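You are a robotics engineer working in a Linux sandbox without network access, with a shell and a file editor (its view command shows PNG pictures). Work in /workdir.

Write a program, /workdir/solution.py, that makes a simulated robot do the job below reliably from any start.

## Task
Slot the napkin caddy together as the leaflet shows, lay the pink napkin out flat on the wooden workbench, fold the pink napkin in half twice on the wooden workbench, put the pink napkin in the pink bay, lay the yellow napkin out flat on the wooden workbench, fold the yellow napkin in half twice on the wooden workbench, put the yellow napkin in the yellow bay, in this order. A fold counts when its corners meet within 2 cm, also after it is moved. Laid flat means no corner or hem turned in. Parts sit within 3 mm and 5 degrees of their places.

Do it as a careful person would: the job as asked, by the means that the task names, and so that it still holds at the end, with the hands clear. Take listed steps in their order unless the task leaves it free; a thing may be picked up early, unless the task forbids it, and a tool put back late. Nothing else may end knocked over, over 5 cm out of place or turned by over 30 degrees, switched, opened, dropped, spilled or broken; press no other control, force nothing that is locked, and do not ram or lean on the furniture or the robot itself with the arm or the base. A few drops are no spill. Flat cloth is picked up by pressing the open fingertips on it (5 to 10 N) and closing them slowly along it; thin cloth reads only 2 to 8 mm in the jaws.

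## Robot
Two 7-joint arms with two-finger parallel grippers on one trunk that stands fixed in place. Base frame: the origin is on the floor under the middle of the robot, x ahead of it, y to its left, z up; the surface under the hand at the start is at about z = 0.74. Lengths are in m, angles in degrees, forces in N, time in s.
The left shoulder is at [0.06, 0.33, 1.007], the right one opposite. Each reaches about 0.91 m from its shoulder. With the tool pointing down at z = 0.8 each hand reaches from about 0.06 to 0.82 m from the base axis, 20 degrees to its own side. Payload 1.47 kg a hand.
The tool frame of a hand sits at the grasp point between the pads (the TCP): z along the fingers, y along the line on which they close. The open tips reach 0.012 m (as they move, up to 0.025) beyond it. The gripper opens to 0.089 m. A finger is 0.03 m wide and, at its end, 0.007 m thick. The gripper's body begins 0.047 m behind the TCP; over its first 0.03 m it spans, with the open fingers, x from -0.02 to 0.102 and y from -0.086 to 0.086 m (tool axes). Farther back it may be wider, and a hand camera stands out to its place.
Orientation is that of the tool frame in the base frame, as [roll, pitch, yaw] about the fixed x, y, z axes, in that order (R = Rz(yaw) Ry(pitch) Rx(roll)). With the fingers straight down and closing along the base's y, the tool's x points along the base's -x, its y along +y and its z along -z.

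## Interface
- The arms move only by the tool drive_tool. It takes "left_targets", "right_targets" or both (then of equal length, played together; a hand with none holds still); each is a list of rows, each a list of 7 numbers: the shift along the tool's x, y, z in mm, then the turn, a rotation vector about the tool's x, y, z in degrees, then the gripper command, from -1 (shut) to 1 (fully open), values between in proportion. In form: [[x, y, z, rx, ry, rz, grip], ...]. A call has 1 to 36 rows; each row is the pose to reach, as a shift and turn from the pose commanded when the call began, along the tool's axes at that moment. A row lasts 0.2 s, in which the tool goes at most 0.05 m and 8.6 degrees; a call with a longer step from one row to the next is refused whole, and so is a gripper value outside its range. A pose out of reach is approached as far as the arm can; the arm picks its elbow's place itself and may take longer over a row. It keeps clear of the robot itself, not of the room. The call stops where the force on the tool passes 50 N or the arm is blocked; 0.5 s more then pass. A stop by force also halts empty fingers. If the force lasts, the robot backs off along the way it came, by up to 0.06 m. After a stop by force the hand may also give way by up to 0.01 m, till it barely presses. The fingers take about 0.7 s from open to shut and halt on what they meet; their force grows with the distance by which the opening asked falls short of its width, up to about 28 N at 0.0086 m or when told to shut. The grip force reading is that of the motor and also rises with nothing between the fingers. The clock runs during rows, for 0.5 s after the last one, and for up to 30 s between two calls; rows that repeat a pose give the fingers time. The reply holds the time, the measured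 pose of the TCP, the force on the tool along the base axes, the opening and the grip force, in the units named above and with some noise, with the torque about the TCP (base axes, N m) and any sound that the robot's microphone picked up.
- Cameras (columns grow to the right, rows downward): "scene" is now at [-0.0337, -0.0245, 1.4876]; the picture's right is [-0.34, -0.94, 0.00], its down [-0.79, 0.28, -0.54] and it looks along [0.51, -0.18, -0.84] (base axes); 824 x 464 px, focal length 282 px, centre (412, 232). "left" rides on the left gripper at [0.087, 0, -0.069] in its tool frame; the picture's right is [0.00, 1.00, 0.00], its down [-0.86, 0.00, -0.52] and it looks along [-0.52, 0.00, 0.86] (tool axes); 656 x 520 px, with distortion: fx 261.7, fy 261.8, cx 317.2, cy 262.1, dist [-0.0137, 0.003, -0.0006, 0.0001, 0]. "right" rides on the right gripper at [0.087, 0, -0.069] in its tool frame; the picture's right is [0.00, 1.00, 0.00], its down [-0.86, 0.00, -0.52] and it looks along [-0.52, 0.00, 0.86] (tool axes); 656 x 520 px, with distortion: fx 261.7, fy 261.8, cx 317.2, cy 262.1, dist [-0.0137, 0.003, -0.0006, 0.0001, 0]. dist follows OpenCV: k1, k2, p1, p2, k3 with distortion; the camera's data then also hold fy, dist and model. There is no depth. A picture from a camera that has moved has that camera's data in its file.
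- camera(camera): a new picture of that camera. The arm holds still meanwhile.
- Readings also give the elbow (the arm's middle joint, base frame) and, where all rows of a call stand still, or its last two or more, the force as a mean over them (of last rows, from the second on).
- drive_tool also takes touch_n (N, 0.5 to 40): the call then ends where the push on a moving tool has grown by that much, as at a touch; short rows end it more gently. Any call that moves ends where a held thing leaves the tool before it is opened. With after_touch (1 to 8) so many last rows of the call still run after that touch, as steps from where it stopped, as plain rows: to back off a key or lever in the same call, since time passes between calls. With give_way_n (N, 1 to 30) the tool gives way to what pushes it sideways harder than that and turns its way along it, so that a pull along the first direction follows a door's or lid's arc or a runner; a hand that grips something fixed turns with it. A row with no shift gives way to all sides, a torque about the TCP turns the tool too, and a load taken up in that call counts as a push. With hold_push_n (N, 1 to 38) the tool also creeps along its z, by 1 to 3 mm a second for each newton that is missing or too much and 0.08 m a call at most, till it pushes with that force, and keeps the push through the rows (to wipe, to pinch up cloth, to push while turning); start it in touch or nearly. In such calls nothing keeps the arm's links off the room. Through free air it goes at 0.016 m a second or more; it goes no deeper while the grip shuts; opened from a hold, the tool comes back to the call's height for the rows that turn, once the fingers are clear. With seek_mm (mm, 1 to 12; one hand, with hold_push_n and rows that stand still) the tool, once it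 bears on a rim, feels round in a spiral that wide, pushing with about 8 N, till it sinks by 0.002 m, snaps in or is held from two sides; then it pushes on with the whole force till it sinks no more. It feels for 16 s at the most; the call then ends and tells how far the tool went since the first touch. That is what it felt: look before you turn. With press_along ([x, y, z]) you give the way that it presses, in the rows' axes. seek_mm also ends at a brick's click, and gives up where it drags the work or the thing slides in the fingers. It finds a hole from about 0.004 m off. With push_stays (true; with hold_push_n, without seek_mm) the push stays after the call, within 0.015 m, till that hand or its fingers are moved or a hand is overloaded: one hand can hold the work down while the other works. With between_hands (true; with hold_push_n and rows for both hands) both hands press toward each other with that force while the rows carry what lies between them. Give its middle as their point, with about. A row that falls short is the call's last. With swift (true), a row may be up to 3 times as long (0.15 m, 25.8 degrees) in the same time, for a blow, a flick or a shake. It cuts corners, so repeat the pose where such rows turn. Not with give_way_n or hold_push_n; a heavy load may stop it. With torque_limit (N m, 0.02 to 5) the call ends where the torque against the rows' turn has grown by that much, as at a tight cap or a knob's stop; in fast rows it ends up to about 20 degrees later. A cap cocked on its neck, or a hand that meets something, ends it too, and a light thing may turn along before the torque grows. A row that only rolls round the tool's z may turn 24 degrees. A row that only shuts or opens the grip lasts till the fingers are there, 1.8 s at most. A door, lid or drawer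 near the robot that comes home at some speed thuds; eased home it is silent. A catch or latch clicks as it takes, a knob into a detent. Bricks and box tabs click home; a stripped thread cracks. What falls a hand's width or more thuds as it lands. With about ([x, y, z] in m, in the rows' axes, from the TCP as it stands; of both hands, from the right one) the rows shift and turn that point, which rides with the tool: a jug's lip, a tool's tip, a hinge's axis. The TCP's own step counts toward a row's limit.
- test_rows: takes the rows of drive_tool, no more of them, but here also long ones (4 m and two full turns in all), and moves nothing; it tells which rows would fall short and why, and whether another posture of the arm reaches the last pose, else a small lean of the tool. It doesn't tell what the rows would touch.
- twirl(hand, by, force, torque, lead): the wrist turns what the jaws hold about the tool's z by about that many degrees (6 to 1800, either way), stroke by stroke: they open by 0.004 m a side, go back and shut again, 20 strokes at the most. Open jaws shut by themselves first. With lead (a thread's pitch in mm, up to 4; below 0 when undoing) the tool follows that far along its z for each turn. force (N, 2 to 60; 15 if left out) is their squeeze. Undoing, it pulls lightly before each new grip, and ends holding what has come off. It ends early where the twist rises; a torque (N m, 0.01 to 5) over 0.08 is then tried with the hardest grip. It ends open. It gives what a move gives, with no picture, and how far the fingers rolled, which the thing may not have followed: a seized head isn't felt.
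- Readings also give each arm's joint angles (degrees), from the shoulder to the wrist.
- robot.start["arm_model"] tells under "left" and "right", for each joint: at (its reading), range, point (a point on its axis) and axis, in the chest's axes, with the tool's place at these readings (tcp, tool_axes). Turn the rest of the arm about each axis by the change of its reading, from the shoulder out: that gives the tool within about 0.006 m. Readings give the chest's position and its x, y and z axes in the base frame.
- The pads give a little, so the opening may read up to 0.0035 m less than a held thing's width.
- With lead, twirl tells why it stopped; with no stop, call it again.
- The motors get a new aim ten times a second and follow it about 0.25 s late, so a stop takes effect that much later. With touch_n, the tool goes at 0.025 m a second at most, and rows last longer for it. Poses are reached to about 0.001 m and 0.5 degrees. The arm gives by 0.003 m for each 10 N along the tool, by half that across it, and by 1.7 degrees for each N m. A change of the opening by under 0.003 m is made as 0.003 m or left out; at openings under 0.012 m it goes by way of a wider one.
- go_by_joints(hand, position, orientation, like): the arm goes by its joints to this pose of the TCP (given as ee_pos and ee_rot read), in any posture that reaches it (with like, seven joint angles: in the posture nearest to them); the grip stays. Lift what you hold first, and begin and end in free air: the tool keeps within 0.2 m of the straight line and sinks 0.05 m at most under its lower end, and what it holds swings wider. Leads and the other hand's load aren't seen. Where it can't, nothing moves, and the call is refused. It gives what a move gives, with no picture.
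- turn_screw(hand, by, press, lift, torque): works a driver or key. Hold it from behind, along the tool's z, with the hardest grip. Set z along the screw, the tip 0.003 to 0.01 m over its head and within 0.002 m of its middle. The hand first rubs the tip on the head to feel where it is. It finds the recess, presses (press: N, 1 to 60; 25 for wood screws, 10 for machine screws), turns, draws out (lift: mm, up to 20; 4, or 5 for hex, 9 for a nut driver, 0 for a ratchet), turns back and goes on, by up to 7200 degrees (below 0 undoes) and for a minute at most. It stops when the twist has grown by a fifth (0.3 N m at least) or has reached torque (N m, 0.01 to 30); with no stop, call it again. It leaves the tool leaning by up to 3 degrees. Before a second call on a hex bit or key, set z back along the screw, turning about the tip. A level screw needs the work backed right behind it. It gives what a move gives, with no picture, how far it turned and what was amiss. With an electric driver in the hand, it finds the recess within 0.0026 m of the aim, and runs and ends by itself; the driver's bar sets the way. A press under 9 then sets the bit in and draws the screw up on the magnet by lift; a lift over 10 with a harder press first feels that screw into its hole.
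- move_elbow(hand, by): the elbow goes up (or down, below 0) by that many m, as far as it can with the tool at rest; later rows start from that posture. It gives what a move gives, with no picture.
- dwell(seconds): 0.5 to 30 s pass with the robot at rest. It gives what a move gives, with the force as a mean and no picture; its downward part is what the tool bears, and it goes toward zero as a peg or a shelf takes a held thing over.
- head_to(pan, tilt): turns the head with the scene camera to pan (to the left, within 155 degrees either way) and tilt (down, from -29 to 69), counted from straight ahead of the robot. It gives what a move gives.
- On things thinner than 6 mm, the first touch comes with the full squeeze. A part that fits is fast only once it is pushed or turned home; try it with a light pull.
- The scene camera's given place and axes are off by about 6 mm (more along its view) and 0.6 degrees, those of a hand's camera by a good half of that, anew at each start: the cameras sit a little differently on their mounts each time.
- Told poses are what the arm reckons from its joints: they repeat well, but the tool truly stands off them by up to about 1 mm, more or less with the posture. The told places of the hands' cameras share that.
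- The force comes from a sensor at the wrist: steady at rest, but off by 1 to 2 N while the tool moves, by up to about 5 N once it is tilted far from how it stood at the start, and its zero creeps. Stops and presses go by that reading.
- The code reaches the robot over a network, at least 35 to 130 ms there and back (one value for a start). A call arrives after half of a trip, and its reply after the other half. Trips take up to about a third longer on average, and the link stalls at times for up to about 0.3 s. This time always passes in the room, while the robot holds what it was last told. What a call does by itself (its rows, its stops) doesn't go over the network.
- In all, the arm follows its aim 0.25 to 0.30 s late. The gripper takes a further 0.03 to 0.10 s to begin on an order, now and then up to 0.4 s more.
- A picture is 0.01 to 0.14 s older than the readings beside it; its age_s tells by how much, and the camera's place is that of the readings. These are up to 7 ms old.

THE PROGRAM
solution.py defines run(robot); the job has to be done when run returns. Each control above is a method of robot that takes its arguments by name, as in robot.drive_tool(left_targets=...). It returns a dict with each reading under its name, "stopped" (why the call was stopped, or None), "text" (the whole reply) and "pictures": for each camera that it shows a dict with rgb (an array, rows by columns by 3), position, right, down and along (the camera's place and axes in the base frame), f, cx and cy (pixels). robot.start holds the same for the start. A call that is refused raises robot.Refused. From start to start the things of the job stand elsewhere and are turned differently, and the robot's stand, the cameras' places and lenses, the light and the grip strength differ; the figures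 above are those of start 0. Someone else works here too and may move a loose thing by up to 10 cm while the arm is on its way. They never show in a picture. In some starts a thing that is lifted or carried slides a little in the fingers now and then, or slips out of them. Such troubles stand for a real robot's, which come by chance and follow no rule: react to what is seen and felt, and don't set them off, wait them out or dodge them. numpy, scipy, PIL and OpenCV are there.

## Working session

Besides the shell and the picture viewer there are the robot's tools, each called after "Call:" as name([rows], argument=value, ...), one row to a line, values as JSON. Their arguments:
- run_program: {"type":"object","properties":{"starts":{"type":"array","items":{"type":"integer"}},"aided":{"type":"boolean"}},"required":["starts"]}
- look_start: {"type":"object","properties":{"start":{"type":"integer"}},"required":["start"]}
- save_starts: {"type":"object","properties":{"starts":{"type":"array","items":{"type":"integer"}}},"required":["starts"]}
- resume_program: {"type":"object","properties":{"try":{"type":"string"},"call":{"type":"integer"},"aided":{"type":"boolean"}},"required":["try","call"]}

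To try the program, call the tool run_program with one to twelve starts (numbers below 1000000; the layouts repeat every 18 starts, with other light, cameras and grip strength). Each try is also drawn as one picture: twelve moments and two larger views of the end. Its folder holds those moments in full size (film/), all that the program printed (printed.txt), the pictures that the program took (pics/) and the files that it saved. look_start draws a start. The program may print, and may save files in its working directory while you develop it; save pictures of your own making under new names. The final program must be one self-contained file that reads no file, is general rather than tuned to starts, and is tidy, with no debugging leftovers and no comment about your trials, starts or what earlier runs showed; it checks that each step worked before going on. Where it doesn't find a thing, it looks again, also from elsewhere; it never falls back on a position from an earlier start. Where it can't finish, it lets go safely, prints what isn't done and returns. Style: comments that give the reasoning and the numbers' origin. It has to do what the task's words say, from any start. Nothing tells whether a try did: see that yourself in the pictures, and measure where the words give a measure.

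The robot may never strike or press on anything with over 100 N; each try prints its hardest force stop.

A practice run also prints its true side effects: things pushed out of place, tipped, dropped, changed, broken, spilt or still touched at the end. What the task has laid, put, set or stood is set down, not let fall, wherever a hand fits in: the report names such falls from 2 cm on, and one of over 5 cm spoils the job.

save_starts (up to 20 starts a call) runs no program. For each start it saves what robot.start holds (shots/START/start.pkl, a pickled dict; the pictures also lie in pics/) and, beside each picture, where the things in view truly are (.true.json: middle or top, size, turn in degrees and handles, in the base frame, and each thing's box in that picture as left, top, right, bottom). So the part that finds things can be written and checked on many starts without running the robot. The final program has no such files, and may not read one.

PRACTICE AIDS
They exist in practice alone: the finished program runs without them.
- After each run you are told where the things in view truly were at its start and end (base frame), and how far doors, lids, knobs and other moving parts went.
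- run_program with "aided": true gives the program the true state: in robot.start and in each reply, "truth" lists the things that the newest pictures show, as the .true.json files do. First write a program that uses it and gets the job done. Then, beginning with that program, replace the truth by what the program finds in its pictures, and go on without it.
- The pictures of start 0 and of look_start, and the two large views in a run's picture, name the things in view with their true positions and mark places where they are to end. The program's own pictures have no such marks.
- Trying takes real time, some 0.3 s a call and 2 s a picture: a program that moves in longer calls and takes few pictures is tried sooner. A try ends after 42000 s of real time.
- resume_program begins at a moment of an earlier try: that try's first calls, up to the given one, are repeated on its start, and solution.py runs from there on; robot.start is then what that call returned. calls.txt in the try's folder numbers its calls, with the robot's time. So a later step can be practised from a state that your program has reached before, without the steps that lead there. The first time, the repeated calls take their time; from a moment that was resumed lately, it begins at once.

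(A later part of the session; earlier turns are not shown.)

Call:
run_program(starts=[120,121,122,123,124,125,126,127,128,129,130,131], aided=true)

```text
start 120: the program ran to its end; ended at 2213 s after 1245 calls; force stops 0; side effects: none; picture: runs/054_start120/film.png
truly, at the start (base frame, m): caddy side middle [0.413, -0.651, 0.762], turned -91.0 degrees; caddy side middle [0.414, -0.601, 0.762], turned 89.0 degrees; caddy end board middle [0.543, -0.17, 0.776], turned -90.0 degrees; caddy end board middle [0.603, -0.17, 0.776], turned -90.0 degrees; caddy divider middle [0.663, -0.17, 0.796], turned -90.0 degrees; pink napkin middle [0.377, 0.083, 0.758], its own corners [[0.348, 0.072, 0.741], [0.3, 0.033, 0.742], [0.385, 0.015, 0.741], [0.453, 0.19, 0.742]], 31% lying open; wooden workbench top [0.598, -0.51, 0.74], turned -90.0 degrees; pink bay top [0.366, -0.399, 0.748], turned -102.0 degrees; yellow napkin middle [0.571, 0.121, 0.756], its own corners [[0.608, 0.228, 0.753], [0.58, 0.17, 0.741], [0.482, 0.016, 0.741], [0.56, 0.151, 0.777]], 22% lying open; yellow bay top [0.53, -0.433, 0.748], turned -102.0 degrees; napkin caddy middle [0.448, -0.416, 0.756], turned -102.0 degrees; board tray middle [0.603, -0.17, 0.751], turned -90.0 degrees; narrow tray middle [0.413, -0.626, 0.747], turned -91.0 degrees; leaflet middle [0.814, -0.243, 0.873], turned -89.0 degrees
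truly, at the end (base frame, m): caddy side middle [0.432, -0.502, 0.764], turned -102.0 degrees; caddy side middle [0.467, -0.331, 0.764], turned 78.0 degrees; caddy end board middle [0.613, -0.45, 0.778], turned -102.0 degrees; caddy end board middle [0.286, -0.381, 0.778], turned -102.0 degrees; caddy divider middle [0.449, -0.415, 0.798], turned -102.0 degrees; pink napkin middle [0.372, -0.4, 0.752], its own corners [[0.418, -0.468, 0.753], [0.412, -0.481, 0.76], [0.416, -0.483, 0.75], [0.412, -0.454, 0.763]], 27% lying open; wooden workbench top [0.598, -0.51, 0.74], turned -90.0 degrees; pink bay top [0.367, -0.399, 0.748], turned -102.0 degrees; yellow napkin middle [0.332, -0.052, 0.742], its own corners [[0.199, -0.173, 0.741], [0.213, 0.071, 0.753], [0.461, 0.069, 0.745], [0.453, -0.176, 0.749]], 95% lying open; yellow bay top [0.531, -0.433, 0.748], turned -102.0 degrees; narrow tray middle [0.413, -0.626, 0.747], turned -91.0 degrees; napkin caddy middle [0.449, -0.416, 0.756], turned -102.0 degrees
Not done: dev time limit

start 121: the program crashed; ended at 1318 s after 771 calls; force stops 0; side effects: napkin yellow is still touched; picture: runs/054_start121/film.png
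truly, at the start (base frame, m): caddy side middle [0.496, -0.418, 0.762], turned -95.0 degrees; caddy side middle [0.5, -0.368, 0.762], turned 85.0 degrees; caddy end board middle [0.596, 0.027, 0.776], turned -78.0 degrees; caddy end board middle [0.654, 0.04, 0.776], turned -78.0 degrees; caddy divider middle [0.713, 0.053, 0.796], turned -78.0 degrees; pink napkin middle [0.358, 0.398, 0.757], its own corners [[0.322, 0.418, 0.741], [0.324, 0.327, 0.744], [0.426, 0.416, 0.741], [0.366, 0.498, 0.741]], 27% lying open; wooden workbench top [0.648, -0.26, 0.74], turned -90.0 degrees; pink bay top [0.39, -0.19, 0.748], turned -90.0 degrees; yellow napkin middle [0.614, 0.36, 0.761], its own corners [[0.634, 0.47, 0.753], [0.628, 0.394, 0.741], [0.556, 0.257, 0.741], [0.614, 0.412, 0.778]], 23% lying open; yellow bay top [0.557, -0.19, 0.748], turned -90.0 degrees; napkin caddy middle [0.473, -0.19, 0.756], turned -90.0 degrees; board tray middle [0.654, 0.04, 0.751], turned -78.0 degrees; narrow tray middle [0.498, -0.393, 0.747], turned -95.0 degrees
truly, at the end (base frame, m): caddy side middle [0.474, -0.103, 0.764], turned 90.0 degrees; caddy end board middle [0.307, -0.191, 0.778], turned -90.0 degrees; caddy divider middle [0.474, -0.189, 0.798], turned -90.0 degrees; pink napkin middle [0.394, -0.193, 0.752], its own corners [[0.456, -0.254, 0.749], [0.452, -0.245, 0.763], [0.457, -0.253, 0.751], [0.453, -0.255, 0.75]], 27% lying open; yellow napkin middle [0.387, 0.185, 1.002], its own corners [[0.411, 0.151, 0.874], [0.365, 0.254, 0.937], [0.409, 0.236, 1.031], [0.438, 0.15, 0.929]], 15% lying open; yellow bay top [0.557, -0.19, 0.748], turned -90.0 degrees
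Traceback (most recent call last):
  File "solution.py", line 1832, in run
    stow_napkin(worker, colour, later)
    ~~~~~~~~~~~^^^^^^^^^^^^^^^^^^^^^^^
  File "solution.py", line 1815, in stow_napkin
    put_in_bay(worker, colour, space, square)
    ~~~~~~~~~~^^^^^^^^^^^^^^^^^^^^^^^^^^^^^^^
  File "solution.py", line 1787, in put_in_bay
    set_down(worker, colour, space)
    ~~~~~~~~^^^^^^^^^^^^^^^^^^^^^^^
  File "solution.py", line 1796, in set_down
    worker.go(hand, pose(z=1.12), pose(space.middle - [0.04, 0], 1.12, CAMERAS_OUTWARD[hand], 0, 0), pose(space.middle + [0.04, 0], 0.785), step=0.03)
    ~~~~~~~~~^^^^^^^^^^^^^^^^^^^^^^^^^^^^^^^^^^^^^^^^^^^^^^^^^^^^^^^^^^^^^^^^^^^^^^^^^^^^^^^^^^^^^^^^^^^^^^^^^^^^^^^^^^^^^^^^^^^^^^^^^^^^^^^^^^^^^^^^^
  File "solution.py", line 140, in go
    return self.move({hand: poses}, **options)
           ~~~~~~~~~^^^^^^^^^^^^^^^^^^^^^^^^^^
  File "solution.py", line 127, in move
    self.reading = self.robot.drive_tool(**{h + "_targets": self.rows(h, part[h]) for h in paths}, **options)
                   ~~~~~~~~~~~~~~~~~~~~~^^^^^^^^^^^^^^^^^^^^^^^^^^^^^^^^^^^^^^^^^^^^^^^^^^^^^^^^^^^^^^^^^^^^^
  File "solution.py", line 1861, in g
    out = f(**kw); DBG['calls'] += 1
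Refused: row 1 steps farther than a row can; nothing moved

start 122: the program ran to its end; ended at 2206 s after 1207 calls; force stops 0; side effects: none; picture: runs/054_start122/film.png
truly, at the start (base frame, m): caddy side middle [0.517, -0.445, 0.762], turned -89.0 degrees; caddy side middle [0.517, -0.395, 0.762], turned 91.0 degrees; caddy end board middle [0.648, 0.022, 0.776], turned -103.0 degrees; caddy end board middle [0.706, 0.008, 0.776], turned -103.0 degrees; caddy divider middle [0.765, -0.005, 0.796], turned -103.0 degrees; pink napkin middle [0.451, 0.324, 0.758], its own corners [[0.44, 0.317, 0.744], [0.382, 0.256, 0.751], [0.488, 0.257, 0.741], [0.531, 0.432, 0.741]], 36% lying open; wooden workbench top [0.698, -0.31, 0.74], turned -90.0 degrees; pink bay top [0.439, -0.24, 0.748], turned -90.0 degrees; yellow napkin middle [0.725, 0.288, 0.755], its own corners [[0.774, 0.382, 0.755], [0.74, 0.326, 0.741], [0.639, 0.191, 0.741], [0.768, 0.342, 0.785]], 25% lying open; yellow bay top [0.606, -0.24, 0.748], turned -90.0 degrees; napkin caddy middle [0.523, -0.24, 0.756], turned -90.0 degrees; narrow tray middle [0.517, -0.42, 0.747], turned -89.0 degrees; board tray middle [0.706, 0.008, 0.751], turned -103.0 degrees
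truly, at the end (base frame, m): caddy side middle [0.524, -0.328, 0.764], turned -90.0 degrees; caddy side middle [0.524, -0.154, 0.764], turned 90.0 degrees; caddy end board middle [0.357, -0.241, 0.778], turned -90.0 degrees; caddy end board middle [0.691, -0.241, 0.778], turned -90.0 degrees; caddy divider middle [0.524, -0.241, 0.798], turned -90.0 degrees; pink napkin middle [0.437, -0.244, 0.752], its own corners [[0.486, -0.306, 0.756], [0.491, -0.306, 0.756], [0.491, -0.313, 0.752], [0.508, -0.293, 0.758]], 28% lying open; wooden workbench top [0.698, -0.31, 0.74], turned -90.0 degrees; pink bay top [0.44, -0.24, 0.748], turned -90.0 degrees; yellow napkin middle [0.454, 0.091, 0.743], its own corners [[0.553, 0.225, 0.753], [0.324, 0.199, 0.741], [0.341, -0.025, 0.742], [0.526, 0.038, 0.742]], 84% lying open; yellow bay top [0.607, -0.24, 0.748], turned -90.0 degrees; narrow tray middle [0.517, -0.421, 0.747], turned -89.0 degrees
Not done: dev time limit

start 123: the program ran to its end; ended at 2227 s after 1258 calls; force stops 0; side effects: none; picture: runs/054_start123/film.png
truly, at the start (base frame, m): caddy side middle [0.482, -0.497, 0.762], turned -90.0 degrees; caddy side middle [0.482, -0.447, 0.762], turned 90.0 degrees; caddy end board middle [0.57, -0.039, 0.776], turned -90.0 degrees; caddy end board middle [0.63, -0.039, 0.776], turned -90.0 degrees; caddy divider middle [0.69, -0.039, 0.796], turned -90.0 degrees; pink napkin middle [0.375, 0.245, 0.764], its own corners [[0.355, 0.245, 0.741], [0.325, 0.181, 0.743], [0.38, 0.2, 0.741], [0.388, 0.342, 0.741]], 19% lying open; wooden workbench top [0.648, -0.36, 0.74], turned -90.0 degrees; pink bay top [0.389, -0.29, 0.748], turned -90.0 degrees; yellow napkin middle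 [0.615, 0.284, 0.76], its own corners [[0.643, 0.381, 0.741], [0.617, 0.324, 0.741], [0.561, 0.173, 0.741], [0.643, 0.338, 0.776]], 21% lying open; yellow bay top [0.556, -0.29, 0.748], turned -90.0 degrees; napkin caddy middle [0.473, -0.29, 0.756], turned -90.0 degrees; board tray middle [0.63, -0.039, 0.751], turned -90.0 degrees; narrow tray middle [0.482, -0.472, 0.747], turned -90.0 degrees
truly, at the end (base frame, m): caddy side middle [0.473, -0.377, 0.764], turned -90.0 degrees; caddy side middle [0.474, -0.203, 0.764], turned 90.0 degrees; caddy end board middle [0.307, -0.291, 0.778], turned -90.0 degrees; caddy end board middle [0.641, -0.29, 0.778], turned -90.0 degrees; caddy divider middle [0.473, -0.29, 0.798], turned -90.0 degrees; pink napkin middle [0.386, -0.293, 0.752], its own corners [[0.444, -0.356, 0.75], [0.443, -0.356, 0.752], [0.443, -0.354, 0.753], [0.445, -0.356, 0.749]], 26% lying open; wooden workbench top [0.648, -0.36, 0.74], turned -90.0 degrees; pink bay top [0.39, -0.29, 0.748], turned -90.0 degrees; yellow napkin middle [0.403, 0.217, 0.742], its own corners [[0.297, 0.365, 0.741], [0.496, 0.302, 0.74], [0.51, 0.073, 0.741], [0.263, 0.115, 0.741]], 94% lying open; yellow bay top [0.557, -0.29, 0.748], turned -90.0 degrees; narrow tray middle [0.482, -0.472, 0.747], turned -90.0 degrees; napkin caddy middle [0.473, -0.29, 0.756], turned -90.0 degrees
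Not done: dev time limit

start 124: the program ran to its end; ended at 2249 s after 1190 calls; force stops 0; side effects: none; picture: runs/054_start124/film.png
truly, at the start (base frame, m): caddy side middle [0.464, -0.469, 0.762], turned -84.0 degrees; caddy side middle [0.459, -0.419, 0.762], turned 96.0 degrees; caddy end board middle [0.541, -0.022, 0.776], turned -80.0 degrees; caddy end board middle [0.6, -0.012, 0.776], turned -80.0 degrees; caddy divider middle [0.659, -0.001, 0.796], turned -80.0 degrees; pink napkin middle [0.344, 0.329, 0.76], its own corners [[0.316, 0.347, 0.741], [0.279, 0.285, 0.742], [0.377, 0.278, 0.74], [0.373, 0.424, 0.741]], 28% lying open; wooden workbench top [0.598, -0.31, 0.74], turned -90.0 degrees; pink bay top [0.339, -0.24, 0.748], turned -90.0 degrees; yellow napkin middle [0.544, 0.315, 0.753], its own corners [[0.552, 0.43, 0.769], [0.538, 0.368, 0.741], [0.48, 0.197, 0.755], [0.605, 0.344, 0.741]], 30% lying open; yellow bay top [0.506, -0.24, 0.748], turned -90.0 degrees; napkin caddy middle [0.423, -0.24, 0.756], turned -90.0 degrees; narrow tray middle [0.462, -0.444, 0.747], turned -84.0 degrees; board tray middle [0.6, -0.012, 0.751], turned -80.0 degrees; leaflet middle [0.85, -0.114, 0.873], turned -94.0 degrees
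truly, at the end (base frame, m): caddy side middle [0.424, -0.328, 0.764], turned -90.0 degrees; caddy side middle [0.424, -0.153, 0.764], turned 90.0 degrees; caddy end board middle [0.257, -0.241, 0.778], turned -90.0 degrees; caddy end board middle [0.591, -0.24, 0.778], turned -90.0 degrees; caddy divider middle [0.424, -0.241, 0.798], turned -90.0 degrees; pink napkin middle [0.34, -0.25, 0.751], its own corners [[0.403, -0.305, 0.755], [0.399, -0.31, 0.749], [0.398, -0.313, 0.753], [0.403, -0.307, 0.75]], 26% lying open; wooden workbench top [0.598, -0.31, 0.74], turned -90.0 degrees; pink bay top [0.34, -0.24, 0.748], turned -90.0 degrees; yellow napkin middle [0.337, 0.114, 0.742], its own corners [[0.463, 0.238, 0.754], [0.212, 0.239, 0.741], [0.211, -0.013, 0.745], [0.449, -0.004, 0.755]], 97% lying open; yellow bay top [0.507, -0.24, 0.748], turned -90.0 degrees; narrow tray middle [0.462, -0.445, 0.747], turned -84.0 degrees; napkin caddy middle [0.423, -0.24, 0.756], turned -90.0 degrees
Not done: dev time limit

start 125: the program ran to its end; ended at 2221 s after 1165 calls; force stops 0; side effects: none; picture: runs/054_start125/film.png
truly, at the start (base frame, m): caddy side middle [0.419, -0.454, 0.762], turned -86.0 degrees; caddy side middle [0.415, -0.404, 0.762], turned 94.0 degrees; caddy end board middle [0.547, 0.009, 0.776], turned -90.0 degrees; caddy end board middle [0.607, 0.009, 0.776], turned -90.0 degrees; caddy divider middle [0.667, 0.009, 0.796], turned -90.0 degrees; pink napkin middle [0.35, 0.296, 0.756], its own corners [[0.349, 0.317, 0.741], [0.338, 0.249, 0.741], [0.425, 0.206, 0.742], [0.384, 0.396, 0.741]], 29% lying open; wooden workbench top [0.598, -0.31, 0.74], turned -90.0 degrees; pink bay top [0.339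, -0.24, 0.748], turned -90.0 degrees; yellow napkin middle [0.605, 0.267, 0.752], its own corners [[0.632, 0.382, 0.758], [0.611, 0.313, 0.741], [0.525, 0.181, 0.769], [0.682, 0.284, 0.741]], 30% lying open; yellow bay top [0.506, -0.24, 0.748], turned -90.0 degrees; napkin caddy middle [0.423, -0.24, 0.756], turned -90.0 degrees; leaflet middle [0.856, -0.084, 0.873], turned -83.0 degrees; board tray middle [0.607, 0.009, 0.751], turned -90.0 degrees; narrow tray middle [0.417, -0.429, 0.747], turned -86.0 degrees
truly, at the end (base frame, m): caddy side middle [0.424, -0.327, 0.764], turned -90.0 degrees; caddy side middle [0.424, -0.153, 0.764], turned 90.0 degrees; caddy end board middle [0.257, -0.242, 0.778], turned -90.0 degrees; caddy end board middle [0.591, -0.239, 0.778], turned -90.0 degrees; caddy divider middle [0.424, -0.241, 0.798], turned -90.0 degrees; pink napkin middle [0.37, 0.128, 0.744], its own corners [[0.258, 0.264, 0.741], [0.272, 0.037, 0.761], [0.482, -0.004, 0.743], [0.437, 0.227, 0.742]], 81% lying open; wooden workbench top [0.598, -0.31, 0.74], turned -90.0 degrees; pink bay top [0.34, -0.24, 0.748], turned -90.0 degrees; yellow napkin middle [0.605, 0.267, 0.752], its own corners [[0.632, 0.382, 0.758], [0.611, 0.313, 0.741], [0.525, 0.181, 0.769], [0.682, 0.284, 0.741]], 30% lying open; yellow bay top [0.507, -0.24, 0.748], turned -90.0 degrees; narrow tray middle [0.417, -0.429, 0.747], turned -86.0 degrees; napkin caddy middle [0.423, -0.24, 0.756], turned -90.0 degrees
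Not done: dev time limit

start 126: the program ran to its end; ended at 2206 s after 1162 calls; force stops 0; side effects: none; picture: runs/054_start126/film.png
truly, at the start (base frame, m): caddy side middle [0.473, -0.596, 0.762], turned -88.0 degrees; caddy side middle [0.471, -0.546, 0.762], turned 92.0 degrees; caddy end board middle [0.615, -0.133, 0.776], turned -97.0 degrees; caddy end board middle [0.674, -0.14, 0.776], turned -97.0 degrees; caddy divider middle [0.734, -0.148, 0.796], turned -97.0 degrees; pink napkin middle [0.434, 0.223, 0.755], its own corners [[0.406, 0.239, 0.749], [0.371, 0.152, 0.75], [0.509, 0.192, 0.741], [0.485, 0.332, 0.719]], 32% lying open; wooden workbench top [0.648, -0.46, 0.74], turned -90.0 degrees; pink bay top [0.389, -0.39, 0.748], turned -90.0 degrees; yellow napkin middle [0.672, 0.172, 0.76], its own corners [[0.677, 0.279, 0.743], [0.652, 0.215, 0.741], [0.625, 0.058, 0.741], [0.714, 0.199, 0.767]], 20% lying open; yellow bay top [0.556, -0.39, 0.748], turned -90.0 degrees; narrow tray middle [0.472, -0.571, 0.747], turned -88.0 degrees; board tray middle [0.674, -0.14, 0.751], turned -97.0 degrees; napkin caddy middle [0.473, -0.39, 0.756], turned -90.0 degrees
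truly, at the end (base frame, m): caddy side middle [0.473, -0.478, 0.764], turned -90.0 degrees; caddy side middle [0.473, -0.304, 0.764], turned 90.0 degrees; caddy end board middle [0.64, -0.39, 0.778], turned -90.0 degrees; caddy end board middle [0.306, -0.39, 0.778], turned -90.0 degrees; caddy divider middle [0.473, -0.39, 0.798], turned -90.0 degrees; pink napkin middle [0.398, -0.026, 0.742], its own corners [[0.274, 0.101, 0.75], [0.274, -0.148, 0.741], [0.525, -0.152, 0.741], [0.518, 0.098, 0.752]], 97% lying open; wooden workbench top [0.648, -0.46, 0.74], turned -90.0 degrees; pink bay top [0.39, -0.391, 0.748], turned -90.0 degrees; yellow napkin middle [0.672, 0.172, 0.76], its own corners [[0.677, 0.279, 0.743], [0.652, 0.215, 0.741], [0.625, 0.058, 0.741], [0.714, 0.199, 0.767]], 20% lying open; yellow bay top [0.557, -0.39, 0.748], turned -90.0 degrees; narrow tray middle [0.472, -0.571, 0.747], turned -88.0 degrees; napkin caddy middle [0.473, -0.391, 0.756], turned -90.0 degrees
Not done: dev time limit

start 127: the program ran to its end; ended at 2240 s after 1177 calls; force stops 0; side effects: none; picture: runs/054_start127/film.png
truly, at the start (base frame, m): caddy side middle [0.487, -0.492, 0.762], turned -94.0 degrees; caddy side middle [0.49, -0.442, 0.762], turned 86.0 degrees; caddy end board middle [0.581, -0.057, 0.776], turned -91.0 degrees; caddy end board middle [0.641, -0.058, 0.776], turned -91.0 degrees; caddy divider middle [0.701, -0.06, 0.796], turned -91.0 degrees; pink napkin middle [0.404, 0.218, 0.755], its own corners [[0.386, 0.216, 0.741], [0.377, 0.146, 0.746], [0.484, 0.205, 0.741], [0.42, 0.342, 0.741]], 36% lying open; wooden workbench top [0.648, -0.36, 0.74], turned -90.0 degrees; pink bay top [0.389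, -0.29, 0.748], turned -90.0 degrees; yellow napkin middle [0.616, 0.237, 0.751], its own corners [[0.705, 0.324, 0.758], [0.649, 0.292, 0.741], [0.525, 0.172, 0.741], [0.525, 0.289, 0.741]], 35% lying open; yellow bay top [0.556, -0.29, 0.748], turned -90.0 degrees; napkin caddy middle [0.473, -0.29, 0.756], turned -90.0 degrees; board tray middle [0.641, -0.058, 0.751], turned -91.0 degrees; narrow tray middle [0.488, -0.467, 0.747], turned -94.0 degrees
truly, at the end (base frame, m): caddy side middle [0.474, -0.378, 0.764], turned -90.0 degrees; caddy side middle [0.474, -0.204, 0.764], turned 90.0 degrees; caddy end board middle [0.307, -0.292, 0.778], turned -90.0 degrees; caddy end board middle [0.641, -0.291, 0.778], turned -90.0 degrees; caddy divider middle [0.474, -0.291, 0.798], turned -90.0 degrees; pink napkin middle [0.42, 0.074, 0.742], its own corners [[0.484, -0.052, 0.743], [0.308, -0.033, 0.748], [0.309, 0.199, 0.751], [0.482, 0.195, 0.742]], 83% lying open; wooden workbench top [0.648, -0.36, 0.74], turned -90.0 degrees; pink bay top [0.39, -0.291, 0.748], turned -90.0 degrees; yellow napkin middle [0.634, 0.236, 0.75], its own corners [[0.707, 0.33, 0.755], [0.652, 0.291, 0.741], [0.546, 0.164, 0.741], [0.556, 0.3, 0.741]], 33% lying open; yellow bay top [0.557, -0.291, 0.748], turned -90.0 degrees; narrow tray middle [0.488, -0.467, 0.747], turned -94.0 degrees; napkin caddy middle [0.474, -0.291, 0.756], turned -90.0 degrees
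Not done: dev time limit

start 128: the program ran to its end; ended at 2228 s after 1198 calls; force stops 0; side effects: none; picture: runs/054_start128/film.png
truly, at the start (base frame, m): caddy side middle [0.497, -0.35, 0.762], turned -92.0 degrees; caddy side middle [0.498, -0.3, 0.762], turned 88.0 degrees; caddy end board middle [0.596, 0.091, 0.776], turned -96.0 degrees; caddy end board middle [0.655, 0.085, 0.776], turned -96.0 degrees; caddy divider middle [0.715, 0.079, 0.796], turned -96.0 degrees; pink napkin middle [0.417, 0.412, 0.76], its own corners [[0.404, 0.396, 0.748], [0.34, 0.342, 0.742], [0.463, 0.373, 0.741], [0.469, 0.506, 0.741]], 25% lying open; wooden workbench top [0.648, -0.21, 0.74], turned -90.0 degrees; pink bay top [0.389, -0.14, 0.748], turned -90.0 degrees; yellow napkin middle [0.631, 0.355, 0.757], its own corners [[0.664, 0.46, 0.754], [0.644, 0.394, 0.741], [0.56, 0.293, 0.741], [0.672, 0.395, 0.759]], 21% lying open; yellow bay top [0.556, -0.14, 0.748], turned -90.0 degrees; napkin caddy middle [0.473, -0.14, 0.756], turned -90.0 degrees; board tray middle [0.655, 0.085, 0.751], turned -96.0 degrees; narrow tray middle [0.498, -0.325, 0.747], turned -92.0 degrees
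truly, at the end (base frame, m): caddy side middle [0.474, -0.227, 0.764], turned -90.0 degrees; caddy side middle [0.474, -0.053, 0.764], turned 90.0 degrees; caddy end board middle [0.307, -0.141, 0.778], turned -90.0 degrees; caddy end board middle [0.641, -0.14, 0.778], turned -90.0 degrees; caddy divider middle [0.474, -0.141, 0.798], turned -90.0 degrees; pink napkin middle [0.388, -0.141, 0.752], its own corners [[0.438, -0.204, 0.762], [0.453, -0.195, 0.749], [0.431, -0.196, 0.754], [0.445, -0.207, 0.752]], 26% lying open; wooden workbench top [0.648, -0.21, 0.74], turned -90.0 degrees; pink bay top [0.39, -0.14, 0.748], turned -90.0 degrees; yellow napkin middle [0.324, 0.212, 0.742], its own corners [[0.26, 0.337, 0.741], [0.267, 0.086, 0.741], [0.267, 0.083, 0.742], [0.278, 0.336, 0.758]], 51% lying open; yellow bay top [0.557, -0.14, 0.748], turned -90.0 degrees; narrow tray middle [0.498, -0.325, 0.747], turned -92.0 degrees
Not done: dev time limit

start 129: the program ran to its end; ended at 2232 s after 1226 calls; force stops 0; side effects: none; picture: runs/054_start129/film.png
truly, at the start (base frame, m): caddy side middle [0.553, -0.348, 0.762], turned -88.0 degrees; caddy side middle [0.551, -0.298, 0.762], turned 92.0 degrees; caddy end board middle [0.615, 0.111, 0.776], turned -90.0 degrees; caddy end board middle [0.675, 0.111, 0.776], turned -90.0 degrees; caddy divider middle [0.735, 0.111, 0.796], turned -90.0 degrees; pink napkin middle [0.47, 0.436, 0.76], its own corners [[0.451, 0.489, 0.741], [0.429, 0.393, 0.74], [0.532, 0.409, 0.741], [0.48, 0.537, 0.741]], 24% lying open; wooden workbench top [0.698, -0.21, 0.74], turned -90.0 degrees; pink bay top [0.439, -0.14, 0.748], turned -90.0 degrees; yellow napkin middle [0.668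, 0.355, 0.759], its own corners [[0.716, 0.447, 0.756], [0.672, 0.395, 0.741], [0.582, 0.295, 0.741], [0.718, 0.369, 0.773]], 21% lying open; yellow bay top [0.606, -0.14, 0.748], turned -90.0 degrees; napkin caddy middle [0.523, -0.14, 0.756], turned -90.0 degrees; narrow tray middle [0.552, -0.323, 0.747], turned -88.0 degrees; board tray middle [0.675, 0.111, 0.751], turned -90.0 degrees
truly, at the end (base frame, m): caddy side middle [0.524, -0.227, 0.764], turned -90.0 degrees; caddy side middle [0.524, -0.053, 0.764], turned 90.0 degrees; caddy end board middle [0.357, -0.141, 0.778], turned -90.0 degrees; caddy end board middle [0.691, -0.14, 0.778], turned -90.0 degrees; caddy divider middle [0.524, -0.14, 0.798], turned -90.0 degrees; pink napkin middle [0.443, -0.148, 0.752], its own corners [[0.503, -0.21, 0.749], [0.494, -0.215, 0.75], [0.504, -0.206, 0.75], [0.501, -0.2, 0.755]], 27% lying open; wooden workbench top [0.698, -0.21, 0.74], turned -90.0 degrees; pink bay top [0.44, -0.14, 0.748], turned -90.0 degrees; yellow napkin middle [0.365, 0.219, 0.743], its own corners [[0.31, 0.347, 0.744], [0.316, 0.09, 0.741], [0.291, 0.098, 0.745], [0.309, 0.348, 0.747]], 51% lying open; narrow tray middle [0.552, -0.324, 0.747], turned -88.0 degrees
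Not done: dev time limit

start 130: the program ran to its end; ended at 2219 s after 1203 calls; force stops 0; side effects: none; picture: runs/054_start130/film.png
truly, at the start (base frame, m): caddy side middle [0.495, -0.489, 0.762], turned -97.0 degrees; caddy side middle [0.502, -0.439, 0.762], turned 83.0 degrees; caddy end board middle [0.591, -0.038, 0.776], turned -85.0 degrees; caddy end board middle [0.651, -0.032, 0.776], turned -85.0 degrees; caddy divider middle [0.71, -0.027, 0.796], turned -85.0 degrees; pink napkin middle [0.421, 0.315, 0.758], its own corners [[0.392, 0.321, 0.741], [0.388, 0.233, 0.744], [0.475, 0.303, 0.741], [0.46, 0.403, 0.741]], 28% lying open; wooden workbench top [0.648, -0.36, 0.74], turned -90.0 degrees; pink bay top [0.454, -0.252, 0.748], turned -92.0 degrees; yellow napkin middle [0.653, 0.235, 0.754], its own corners [[0.739, 0.311, 0.742], [0.675, 0.286, 0.74], [0.562, 0.127, 0.743], [0.654, 0.273, 0.741]], 31% lying open; yellow bay top [0.621, -0.258, 0.748], turned -92.0 degrees; napkin caddy middle [0.538, -0.255, 0.756], turned -92.0 degrees; board tray middle [0.651, -0.032, 0.751], turned -85.0 degrees; narrow tray middle [0.498, -0.464, 0.747], turned -97.0 degrees
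truly, at the end (base frame, m): caddy side middle [0.536, -0.341, 0.764], turned -92.0 degrees; caddy side middle [0.542, -0.167, 0.764], turned 88.0 degrees; caddy end board middle [0.373, -0.25, 0.778], turned -92.0 degrees; caddy end board middle [0.707, -0.259, 0.778], turned -92.0 degrees; caddy divider middle [0.539, -0.254, 0.798], turned -92.0 degrees; pink napkin middle [0.461, -0.256, 0.752], its own corners [[0.522, -0.319, 0.756], [0.51, -0.316, 0.766], [0.521, -0.317, 0.749], [0.514, -0.323, 0.751]], 26% lying open; pink bay top [0.456, -0.252, 0.748], turned -92.0 degrees; yellow napkin middle [0.398, 0.107, 0.742], its own corners [[0.293, 0.234, 0.751], [0.505, 0.216, 0.762], [0.511, -0.024, 0.754], [0.27, -0.014, 0.741]], 93% lying open; narrow tray middle [0.499, -0.464, 0.747], turned -97.0 degrees
Not done: dev time limit

start 131: the program ran to its end; ended at 2185 s after 1190 calls; force stops 3, the hardest at 50 N; side effects: none; picture: runs/054_start131/film.png
truly, at the start (base frame, m): caddy side middle [0.486, -0.5, 0.762], turned -88.0 degrees; caddy side middle [0.485, -0.45, 0.762], turned 92.0 degrees; caddy end board middle [0.557, -0.025, 0.776], turned -93.0 degrees; caddy end board middle [0.617, -0.027, 0.776], turned -93.0 degrees; caddy divider middle [0.677, -0.03, 0.796], turned -93.0 degrees; pink napkin middle [0.395, 0.307, 0.758], its own corners [[0.366, 0.32, 0.741], [0.319, 0.258, 0.742], [0.416, 0.245, 0.741], [0.452, 0.415, 0.741]], 30% lying open; wooden workbench top [0.648, -0.36, 0.74], turned -90.0 degrees; pink bay top [0.389, -0.29, 0.748], turned -90.0 degrees; yellow napkin middle [0.672, 0.199, 0.758], its own corners [[0.726, 0.293, 0.757], [0.684, 0.239, 0.74], [0.576, 0.145, 0.741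], [0.718, 0.195, 0.762]], 23% lying open; yellow bay top [0.556, -0.29, 0.748], turned -90.0 degrees; napkin caddy middle [0.473, -0.29, 0.756], turned -90.0 degrees; board tray middle [0.617, -0.027, 0.751], turned -93.0 degrees; narrow tray middle [0.486, -0.475, 0.747], turned -88.0 degrees
truly, at the end (base frame, m): caddy side middle [0.474, -0.377, 0.764], turned -90.0 degrees; caddy side middle [0.474, -0.203, 0.764], turned 90.0 degrees; caddy end board middle [0.307, -0.292, 0.778], turned -90.0 degrees; caddy end board middle [0.641, -0.29, 0.778], turned -90.0 degrees; caddy divider middle [0.474, -0.29, 0.798], turned -90.0 degrees; pink napkin middle [0.392, -0.298, 0.752], its own corners [[0.45, -0.354, 0.756], [0.46, -0.355, 0.751], [0.452, -0.363, 0.756], [0.451, -0.357, 0.755]], 27% lying open; wooden workbench top [0.648, -0.36, 0.74], turned -90.0 degrees; pink bay top [0.391, -0.29, 0.748], turned -90.0 degrees; yellow napkin middle [0.558, -0.281, 0.751], its own corners [[0.503, -0.213, 0.749], [0.505, -0.223, 0.749], [0.491, -0.225, 0.756], [0.495, -0.223, 0.749]], 27% lying open; yellow bay top [0.558, -0.29, 0.748], turned -90.0 degrees; narrow tray middle [0.486, -0.475, 0.747], turned -88.0 degrees; napkin caddy middle [0.474, -0.29, 0.756], turned -90.0 degrees
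```

```bash
cd /workdir; cat dev/sum.py; for s in 125 126 127; do python3 dev/sum.py runs/054_start$s | sed -E 's/IRON IRON IRON IRON/I4/g; s/ c[0-9]+ / /g; s/ \*\*([A-Z0-9]+) \[[^]]*\]/ *\1/g' | cut -c1-3500; done
```

```text
import sys,re
# sum.py runs... : one compact line per run
for r in sys.argv[1:]:
    out=[]; pic=''
    for l in open(r+'/log.txt'):
        m=re.match(r'\[[^\]]*c(\d+)\] (.*)',l)
        if not m: continue
        c,t=m.groups(); w=t.split()
        if not w: continue
        if w[0]=='pic': pic=str(int(w[1][1:]))
        elif w[0]=='STATE':
            if w[1]=='seen': out.append('\n  v%s c%s %s'%(pic,c,w[5]))
            elif w[1]!='peek':
                d=re.search(r' d (\[[^\]]*\])',t).group(1); out.append('**%s %s'%(w[1],d.replace(' ','')))
        elif w[0]=='RECT':
            a=re.findall(r'-?[\d.]+',t[4:]); a=[float(x) for x in a]
            if a[3]>110 and a[4]>110 and max(a[5:9])<31: out.append('R(y%.0f %.0fx%.0f g%s b%.0f d%.0f)'%(a[2],a[3],a[4],'/'.join('%.0f'%g for g in a[5:9]),a[9],a[10]))
        elif w[0]=='PAIR': out.append('%.1f'%float(w[1]))
        elif w[0]=='TWO': out.append(w[1][:4]+'%+.0f'%float(w[-1]))
        elif w[0]=='ONE': out.append('ONE')
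        elif w[0] in('PINCH','LIP','OVER','FACE','WIDTH'):
            a=re.findall(r'\d\.\d+',t); out.append(w[0][0].lower()+','.join('%.0f'%(float(x)*(1000 if float(x)>0.1 else 10000)) for x in a))
        elif w[0]=='SPACE': a=re.findall(r'-?\d\.\d+',t); out.append('SPACE '+' '.join('%.3f'%float(x) for x in a[:4]))
        elif w[0] in('IRON','DRAG','SPOILT','FAILED','BAY','NOTE'): out.append(t[:60] if w[0] in('SPOILT','FAILED','NOTE') else w[0])
        elif w[0]=='EDGE': out.append('over%.0f'%(1000*float(w[-1])))
        elif w[0]=='CAL': out.append('CAL%.1f'%float(w[-1]))
        if re.search(r'50 N|blocked|short',t): out.append('!!c%s %s'%(c,t[-70:]))
    print('==',r,' '.join(out).replace('\n ',' |'))
== runs/054_start125 CAL0.4 SPACE 0.197 0.512 0.121 0.462  | v37 0.3  | v39 0.29 1.8 ONE p16  | v40 0.52 1.2 STRA+39 p20,16 w212,20,16  | v41 0.97 2.4 FLIP+1 p24,20 w219,24,20  | v42 0.94 R(y1 250x254 g10/10/1/6 b4 d9) R(y1 250x254 g10/10/1/6 b4 d9) I4 I4  | v43 0.96 R(y0 254x253 g5/3/0/5 b2 d5) *FLAT l16,16,21 IRON IRON  | v45 0.52 R(y1 127x257 g0/3/1/1 b5 d3) *FOLD1  | v46 0.49 R(y0 128x253 g1/3/2/3 b7 d4) over21 f24 IRON IRON  | v48 0.27 R(y0 134x130 g9/1/3/2 b2 d5) SPOILT the second fold of the pink napkin is uneven  | v49 0.27 0.0 ONE p20  | v50 0.44 1.7 STRA-49 p24,88 w253,24,88  | v51 0.6 2.4 FLIP-22 p16,16 w221,16,16  | v52 0.95 R(y-1 249x250 g7/0/6/6 b3 d6) R(y-1 249x250 g7/0/6/6 b3 d6) I4 I4  | v53 0.96 R(y-2 250x251 g5/0/5/5 b3 d6)  | v54 0.96 2.5 STRA-2 p20,20 w218,20,20  | v55 0.95 2.5 FLIP+1 p24,20 w223,24,20  | v56 0.92 R(y0 243x254 g2/1/2/12 b6 d6) R(y0 243x254 g2/1/2/12 b6 d6) I4 I4  | v57 0.96 R(y0 251x253 g1/1/1/3 b4 d4) *FLAT l16,16,24 IRON IRON  | v59 0.51 R(y-0 127x256 g1/4/3/0 b5 d4) *FOLD1  | v60 0.49 R(y-1 127x255 g0/4/5/0 b4 d4) over20 f24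 IRON IRON  | v62 0.28 R(y-1 134x128 g5/3/2/1 b2 d3) SPOILT the second fold of the pink napkin is uneven  | v63 0.28 0.0 ONE p24  | v64 0.37 1.5 FLIP-38 p16,20 w255,16,20  | v65 0.5 1.8 FLIP+51 p20,100 w209,20,100  | v66 0.79 R(y2 248x202 g0/3/12/9 b34 d13) 2.3 STRA+94 !!c707  the arm would meet the robot's body; short by 0.01 m and 0.0 degrees) !!c708 the arm would meet the robot's body; short by 0.026 m and 0.0 degrees) p0,20 p24,20 w208,24,20  | v67 0.96 2.4 FLIP+3 p20,20 w223,20,20  | v68 0.94 R(y-2 244x255 g11/2/2/6 b3 d9) R(y-2 244x255 g11/2/2/6 b3 d9) I4 I4  | v69 0.96 R(y-2 250x253 g4/2/2/5 b6 d4) *FLAT l16,16,56 IRON IRON  | v71 0.51 R(y-2 127x258 g1/5/2/1 b5 d3) *FOLD1  | v72 0.49 R(y0 127x258 g1/5/3/1 b5 d4) over19 f24 IRON IRON  | v74 0.27 R(y1 134x131 g10/1/3/1 b2 d5) SPOILT the second fold of the pink napkin is uneven  | v75 0.27 0.0 ONE p24  | v76 0.41 1.8 FLIP-15 p20,20 w256,20,20  | v77 0.46 0.2 ONE p32  | v78 0.35 0.9 FLIP+41 p32,32 w166,32,32  | v79 0.5 0.8 ONE p20  | v80 0.47 1.4 STRA-31 p20,84 w254,20,20  | v81 0.66 1.1 STRA-2 p20,36 w237,20,36  | v82 0.63 0.9 ONE p16  | v83 0.34 0.2 ONE p44  | v84 0.31 0.1 ONE p32  | v85 0.37 0.1 ONE p84  | v86 0.4 1.3 STRA+2 p24,76 w254,24,72  | v87 0.41 0.6 ONE p20  | v88 0.33 1.5 FLIP+11 p28,24 w203,28,24  | v89 0.73 R(y0 204x236 g30/3/1/12 b24 d19) 1.3 STRA-0 p20,80 w214,20,80  | v90 0.81 1.5 STRA+2 p20,28 w228,20,24  | v91 0.83 1.9 STRA-7 p24,28 w218,24,28  | v92 0.83 1.7 STRA-1 p24,24 w215,24,24 FAILED dev time limit
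== runs/054_start126 CAL0.4 SPACE 0.249 0.578 -0.030 0.309  | v40 0.2  | v42 0.32 0.0 ONE p25  | v43 0.47 1.3 FLIP-12 p21,21 w254,21,21  | v44 0.68 2.2 FLIP-49 p21,21 w212,21,21  | v45 0.93 R(y-2 241x251 g5/1/2/1 b5 d4) R(y-2 241x251 g5/1/2/1 b5 d4) I4 I4  | v46 0.94 R(y-3 247x251 g3/1/2/0 b6 d4) I4 I4  | v47 0.94 R(y-3 248x253 g4/2/3/1 b4 d3)  | v48 0.94 2.5 STRA-3 p15,15 w225,15,15  | v49 0.98 2.4 STRA-1 p15,15 w225,15,15  | v50 0.98 2.4 STRA+0 p15,15 w218,15,15  | v51 0.98 2.4 STRA-3 p15,15 w228,15,15  | v52 0.98 2.3 STRA-3 p15,15 w227,15,15  | v53 0.98 2.5 STRA-3 p15,15 w227,15,15  | v54 0.98 2.4 STRA-3 p15,15 w225,15,15  | v55 0.99 2.5 STRA-2 p15,15 w218,15,15  | v56 0.98 2.4 STRA-3 p15,15 w220,15,15  | v57 0.98 2.6 STRA-4 p15,15 w222,15,15  | v58 0.98 2.5 STRA-0 p15,15 w223,15,15  | v59 0.98 2.5 STRA-2 p15,15 w224,15,15  | v60 0.98 2.5 STRA-93 p21,21 w223,21,21  | v61 0.95 2.4 FLIP+0 p21,21 w220,21,21  | v62 0.94 R(y-1 244x254 g7/1/3/0 b6 d6) R(y-1 244x254 g7/1/3/0 b6 d6) I4 I4  | v63 0.97 R(y-1 252x253 g4/1/2/2 b2 d4) *FLAT l15,15,30 IRON IRON  | v65 0.52 R(y-2 128x257 g3/2/3/0 b4 d3) *FOLD1  | v66 0.5 R(y0 128x257 g4/3/6/2 b4 d4) over21 f25 IRON IRON  | v68 0.27 R(y4 135x130 g13/1/2/1 b3 d8) SPOILT the second fold of the pink napkin is uneven  | v69 0.27 0.0 ONE p21  | v70 0.39 1.1 STRA-28 p25,21 w208,25,21  | v71 0.46 1.8 FLIP+8 p21,21 w256,21,21  | v72 0.46 2.0 FLIP+52 p0,15 !!c820 4: the arm would meet the other arm; short by 0.029 m and 0.0 degrees) !!c821 1: the arm would meet the other arm; short by 0.028 m and 0.0 degrees) p25,15 w230,25,15  | v73 0.8 1.8 STRA-1 p21,25 w221,21,25  | v74 0.79 2.2 FLIP+8 p21,21 w201,21,21  | v75 0.93 R(y-1 248x252 g6/9/2/2 b3 d6) R(y-1 248x252 g6/9/2/2 b3 d6) I4 I4  | v76 0.95 R(y-1 253x251 g5/13/6/2 b2 d10) I4 IRON IRON  |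 v77 0.95 R(y-1 252x251 g5/13/6/1 b2 d11)  | v78 0.95 2.5 STRA+90 p21,21 w214,21,21  | v79 0.95 2.5 FLIP+2 p15,65 w216,15,68  | v80 0.95 R(y-5 248x251 g2/12/0/12 b3 d7) R(y-5 248x251 g2/12/0/12 b3 d7) I4 I4  | v81 0.96 R(y-5 248x252 g2/4/1/6 b3 d4)  | v82 0.96 2.6 STRA-4 p21,21 w219,21,21  | v83 0.95 2.5 FLIP-1 p21,15 w212,21,15  | v84 0.91 R(y-1 239x253 g8/0/1/2 b12 d4) R(y-1 239x253 g8/0/1/2 b12 d4) I4 I4  | v85 0.95 R(y-1 247x253 g5/0/0/2 b6 d3) I4 IRON IRON FAILED dev time limit
== runs/054_start127 CAL0.3 SPACE 0.250 0.552 0.069 0.410  | v37 0.35  | v39 0.36 DRAG  | v40 0.35 DRAG  | v41 0.33  | v42 0.39 1.8 ONE p21  | v43 0.45 1.1 STRA-3 p21,21 w255,21,21  | v44 0.47 1.9 FLIP+41 p0,17 p92,17 w232,88,17  | v45 0.73 2.5 FLIP+14 p21,21 w213,21,21  | v46 0.95 R(y-1 249x250 g9/10/0/3 b7 d11) R(y-1 249x250 g9/10/0/3 b7 d11)  | v47 0.95 R(y-1 248x251 g9/9/1/3 b7 d11) I4 I4  | v48 0.98 R(y-1 253x251 g8/4/1/4 b3 d6)  | v49 0.98 2.4 STRA-2 p17,84 w229,17,84  | v50 0.99 2.4 STRA+2 p17,21 w216,17,21  | v51 0.97 2.5 FLIP+4 p21,21 w216,21,21  | v52 0.96 R(y-0 245x254 g11/9/2/1 b3 d9) R(y-0 245x254 g11/9/2/1 b3 d9) I4 I4  | v53 0.98 R(y-0 253x254 g4/6/1/3 b3 d5) *FLAT l17,17,3 IRON IRON  | v55 0.53 R(y0 126x258 g1/5/1/3 b4 d3) *FOLD1  | v56 0.49 R(y1 126x252 g2/4/4/2 b8 d4) over23 f21 IRON IRON  | v58 0.27 R(y4 136x131 g16/1/4/1 b3 d10) SPOILT the second fold of the pink napkin is uneven  | v59 0.27 0.0 ONE p21  | v60 0.44 1.7 FLIP-27 p21,21 w215,21,21  | v61 0.59 2.2 FLIP+56 p21,21 w205,21,21  | v62 0.98 R(y-0 254x251 g8/4/3/7 b2 d7) R(y-0 254x251 g8/4/3/7 b2 d7) I4 I4  | v63 0.97 R(y-0 254x250 g4/2/1/8 b3 d4)  | v64 0.97 2.6 STRA+0 p17,17 w220,17,17  | v65 0.97 2.5 STRA+0 p17,17 w221,17,17  | v66 0.98 2.6 STRA-0 p17,17 w217,17,17  | v67 0.97 2.2 STRA+3 p17,17 w219,17,17  | v68 0.97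 2.1 STRA+2 p17,17 w214,17,17  | v69 0.97 2.4 STRA+93 p21,21 w222,21,21  | v70 0.95 2.4 FLIP-0 p21,21 w213,21,21  | v71 0.93 R(y-2 243x254 g4/1/10/7 b4 d7) R(y-2 243x254 g4/1/10/7 b4 d7) I4 I4  | v72 0.95 R(y-2 249x253 g1/0/0/5 b6 d4) *FLAT l17,17,24 IRON IRON  | v74 0.5 R(y-2 127x257 g1/1/2/2 b3 d2) *FOLD1  | v75 0.49 R(y-0 127x256 g1/0/3/0 b4 d1) over21 f23 IRON IRON  | v77 0.27 R(y-3 134x130 g6/1/2/1 b2 d4) SPOILT the second fold of the pink napkin is uneven  | v78 0.27 0.0 ONE p17  | v79 0.24 0.5 STRA+2 p21,21 w195,21,21  | v80 0.49 1.6 STRA-14 p21,67 w254,21,71  | v81 0.44 2.0 FLIP-38 p21,0 p21,27 w217,17,27  | v82 0.83 1.8 STRA+0 p21,32 w211,21,32  | v83 0.82 2.4 STRA+0 p21,92 w218,21,92  | v84 0.82 2.0 STRA-0 p21,101 w217,21,101  | v85 0.82 1.9 STRA+0 p23,101 w218,23,101  | v86 0.82 2.1 STRA-1 p23,101 w221,23,101  | v87 0.82 1.9 STRA-1 p21,101 w223,21,101  | v88 0.82 1.8 STRA-1 p23,101 w219,23,101  | v89 0.82 2.1 STRA-0 p23,101 w220,23,101  | v90 0.82 2.0 STRA-1 p23,101 w217,23,101  | v91 0.82 2.1 STRA+0 p71,101 w225,76,101  | v92 0.83 2.0 STRA+1 p23,101 w218,23,101  | v93 0.83 2.1 STRA+0 p23,101 w220,23,101 FAILED dev time limit
```

```bash
cd /workdir; cat dev/corners.py dev/uvw.py; python3 dev/corners.py runs/054_start*; grep -h SPOILT runs/054_start*/log.txt | cut -d']' -f2 | sed 's/pink\|yellow//' | sort | uniq -c
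```

```text
import sys,re,ast,numpy as np
# corners.py runs : history of the 4 corners (A far-left, B far-right, C near-left, D near-right at FLAT): heights, and offsets in the stack
for r in sys.argv[1:]:
    rec={}; bay=''
    for l in open(r+'/log.txt'):
        m=re.search(r'STATE (\w+) open ([\d.]+) top ([\d.]+) d \[[^\]]*\] (\[\[.*\]\])',l)
        if ' BAY ' in l: a=[float(x) for x in re.findall(r'-?[\d.]+(?:e-?\d+)?',l.split('BAY')[1])]; bay='yaw%.0f roll%.0f'%(a[7],a[9])
        if not m: continue
        t=m.group(1); c=np.array(ast.literal_eval(m.group(4)))*1000
        if t=='peek': rec.setdefault('peek',[]).append(c); continue
        if t=='FLAT':
            rec={}; far=np.argsort(-c[:,0]); order=sorted(far[:2],key=lambda i:-c[i,1])+sorted(far[2:],key=lambda i:-c[i,1])
        rec[t]=c
        if t=='INBAY':
            def h(k,z=741): return '/'.join('%d'%round(v-z) for v in rec[k][order,2])
            def sp(k): c=rec[k]; return max(np.linalg.norm(a-b) for a in c for b in c)
            def sh(k): c=rec[k][:,:2]; return max(np.linalg.norm(a-b) for a in c for b in c)
            o=(c[order,:2]-np.median(c[:,:2],0)).round().astype(int).tolist()
            print(r[-6:],'flat',h('FLAT'),'f1',h('FOLD1'),'f2',h('FOLD2'),'%.0f'%sp('FOLD2'),'| held',['%.0f'%max(np.linalg.norm(a-b) for a in p for b in p) for p in rec.get('peek',[])],'| bay',h('INBAY',749),str(o).replace(' ',''),'3D %.0f 2D %.0f'%(sp('INBAY'),sh('INBAY')),bay)
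import sys,re,ast,numpy as np
# uvw.py runs : B,A,C relative to D in napkin axes (u hem normal out, v free end out, w stack up) at FOLD2, overhang, hand-over, in bay held, in bay
f=lambda v:','.join('%d'%round(x) for x in v)
s=np.sqrt(.5); ALL={}
for r in sys.argv[1:]:
    rec=None
    for l in open(r+'/log.txt'):
        if ' BAY ' in l: a=[float(x) for x in re.findall(r'-?[\d.]+(?:e-?\d+)?',l.split('BAY')[1])]; yaw,roll=a[7],a[9]
        if ' FACE ' in l: face=float(l.split('FACE')[1])
        if ' pic v' in l: pic=int(l.split('pic v')[1][:3])
        m=re.search(r'STATE (\w+).* d \[[^\]]*\] (\[\[.*\]\])',l)
        if not m: continue
        t=m.group(1); c=np.array(ast.literal_eval(m.group(2)))*1000
        if t=='FLAT':
            far=np.argsort(-c[:,0]); o=sorted(far[:2],key=lambda i:-c[i,1])+sorted(far[2:],key=lambda i:-c[i,1]); rec=None
        if t=='FOLD2': rec={'f2':(c[o],(-1,0,0),(0,-1,0))}
        elif rec is None: continue
        elif t=='seen': rec['edge']=(c[o],(0,1,0),(-1,0,0))
        elif t=='peek' and 'over' not in rec: rec['over']=(c[o],(0,s,s),(0,-s,s))
        elif t in('peek','INBAY'):
            u=np.array([np.cos(np.radians(yaw)),np.sin(np.radians(yaw)),0]); v=-np.sign(roll)*np.array([np.sin(np.radians(yaw)),-np.cos(np.radians(yaw)),0])
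            rec['held' if t=='peek' else 'bay']=(c[o],u,v)
            if t=='INBAY':
                fl=np.cross(u,v)[2]<0
                print(r[-3:],'v%d'%pic,'FLIP' if fl else 'same','%.1f'%(face*1000),end=' ')
                for k,(cc,u,v) in rec.items():
                    M=np.array([u,v,np.cross(u,v)]); d=(cc[[1,0,2]]-cc[3])@M.T
                    print('|',k,' '.join(f(x) for x in d),end=' '); ALL.setdefault((fl,k),[]).append(d)
                print(); rec=None
for k,v in sorted(ALL.items(),key=lambda kv:kv[0][0]): print(k,len(v),'median B A C',' '.join(f(x) for x in np.median(v,0)))
art120 flat 10/9/2/0 f1 6/5/1/0 f2 0/0/7/0 24 | held ['253', '16', '19', '25'] | bay 11/4/1/14 [[-2,-6],[4,6],[2,-8],[-2,20]] 3D 32 2D 29 yaw-12 roll-16
art121 flat 10/6/0/0 f1 5/8/0/0 f2 3/4/12/0 15 | held ['254', '15', '10', '21'] | bay 1/2/0/14 [[-2,-2],[2,0],[2,0],[-2,8]] 3D 17 2D 11 yaw-0 roll-16
art121 flat 9/9/0/1 f1 0/4/0/0 f2 10/2/16/0 33 | held ['255', '31', '198', '198', '193'] | bay 0/5/21/6 [[4,6],[-4,4],[34,-204],[-10,-4]] 3D 213 2D 212 yaw-180 roll-16
art121 flat 9/9/0/1 f1 0/4/0/0 f2 10/2/16/0 33 | held ['255', '31', '198', '198', '193'] | bay 0/5/21/6 [[4,6],[-4,4],[34,-204],[-10,-4]] 3D 213 2D 212 yaw-180 roll-16
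art122 flat 8/8/8/8 f1 1/1/5/0 f2 8/0/6/0 18 | held ['256', '19', '21', '28'] | bay 3/7/9/7 [[0,-7],[0,0],[17,13],[-5,0]] 3D 27 2D 26 yaw-0 roll-16
art123 flat 7/13/0/10 f1 0/6/0/6 f2 5/6/13/6 11 | held ['253', '12', '8', '13'] | bay 1/3/0/4 [[0,0],[0,0],[2,0],[0,2]] 3D 5 2D 3 yaw-0 roll-16
art124 flat 0/0/1/9 f1 15/10/2/3 f2 2/7/17/1 25 | held ['254', '29', '14', '22'] | bay 4/1/0/6 [[-3,-4],[2,2],[-2,-2],[2,4]] 3D 10 2D 9 yaw-0 roll-16
art128 flat 0/0/0/0 f1 13/9/-1/0 f2 3/7/17/0 25 | held ['255', '24', '23', '36'] | bay 5/3/0/13 [[-10,4],[4,-7],[12,5],[-4,-4]] 3D 23 2D 22 yaw-0 roll-16
art129 flat 9/8/0/0 f1 2/11/1/0 f2 5/6/6/0 15 | held ['251', '16', '15', '48'] | bay 1/1/0/6 [[-8,-7],[2,2],[1,-2],[-1,8]] 3D 17 2D 17 yaw0 roll-16
art130 flat 9/9/0/0 f1 1/0/0/0 f2 5/0/12/0 15 | held ['255', '16', '9', '30'] | bay 2/7/0/17 [[-4,-5],[4,-1],[4,1],[-8,2]] 3D 20 2D 12 yaw-2 roll-16
art131 flat 3/10/1/10 f1 8/6/2/5 f2 1/1/12/0 13 | held ['251', '13', '7', '27'] | bay 7/6/2/7 [[0,-7],[0,-1],[8,1],[-2,2]] 3D 12 2D 11 yaw0 roll-16
art131 flat 10/6/0/0 f1 0/12/0/0 f2 4/10/7/0 21 | held ['251', '23', '14', '20'] | bay 0/0/0/7 [[4,10],[-4,0],[6,0],[-8,-2]] 3D 18 2D 17 yaw-180 roll-16
      2  SPOILT the first fold of the  napkin is uneven
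      2  SPOILT the folded  napkin could not be slid to the bench's edge
     14  SPOILT the second fold of the  napkin is uneven
```

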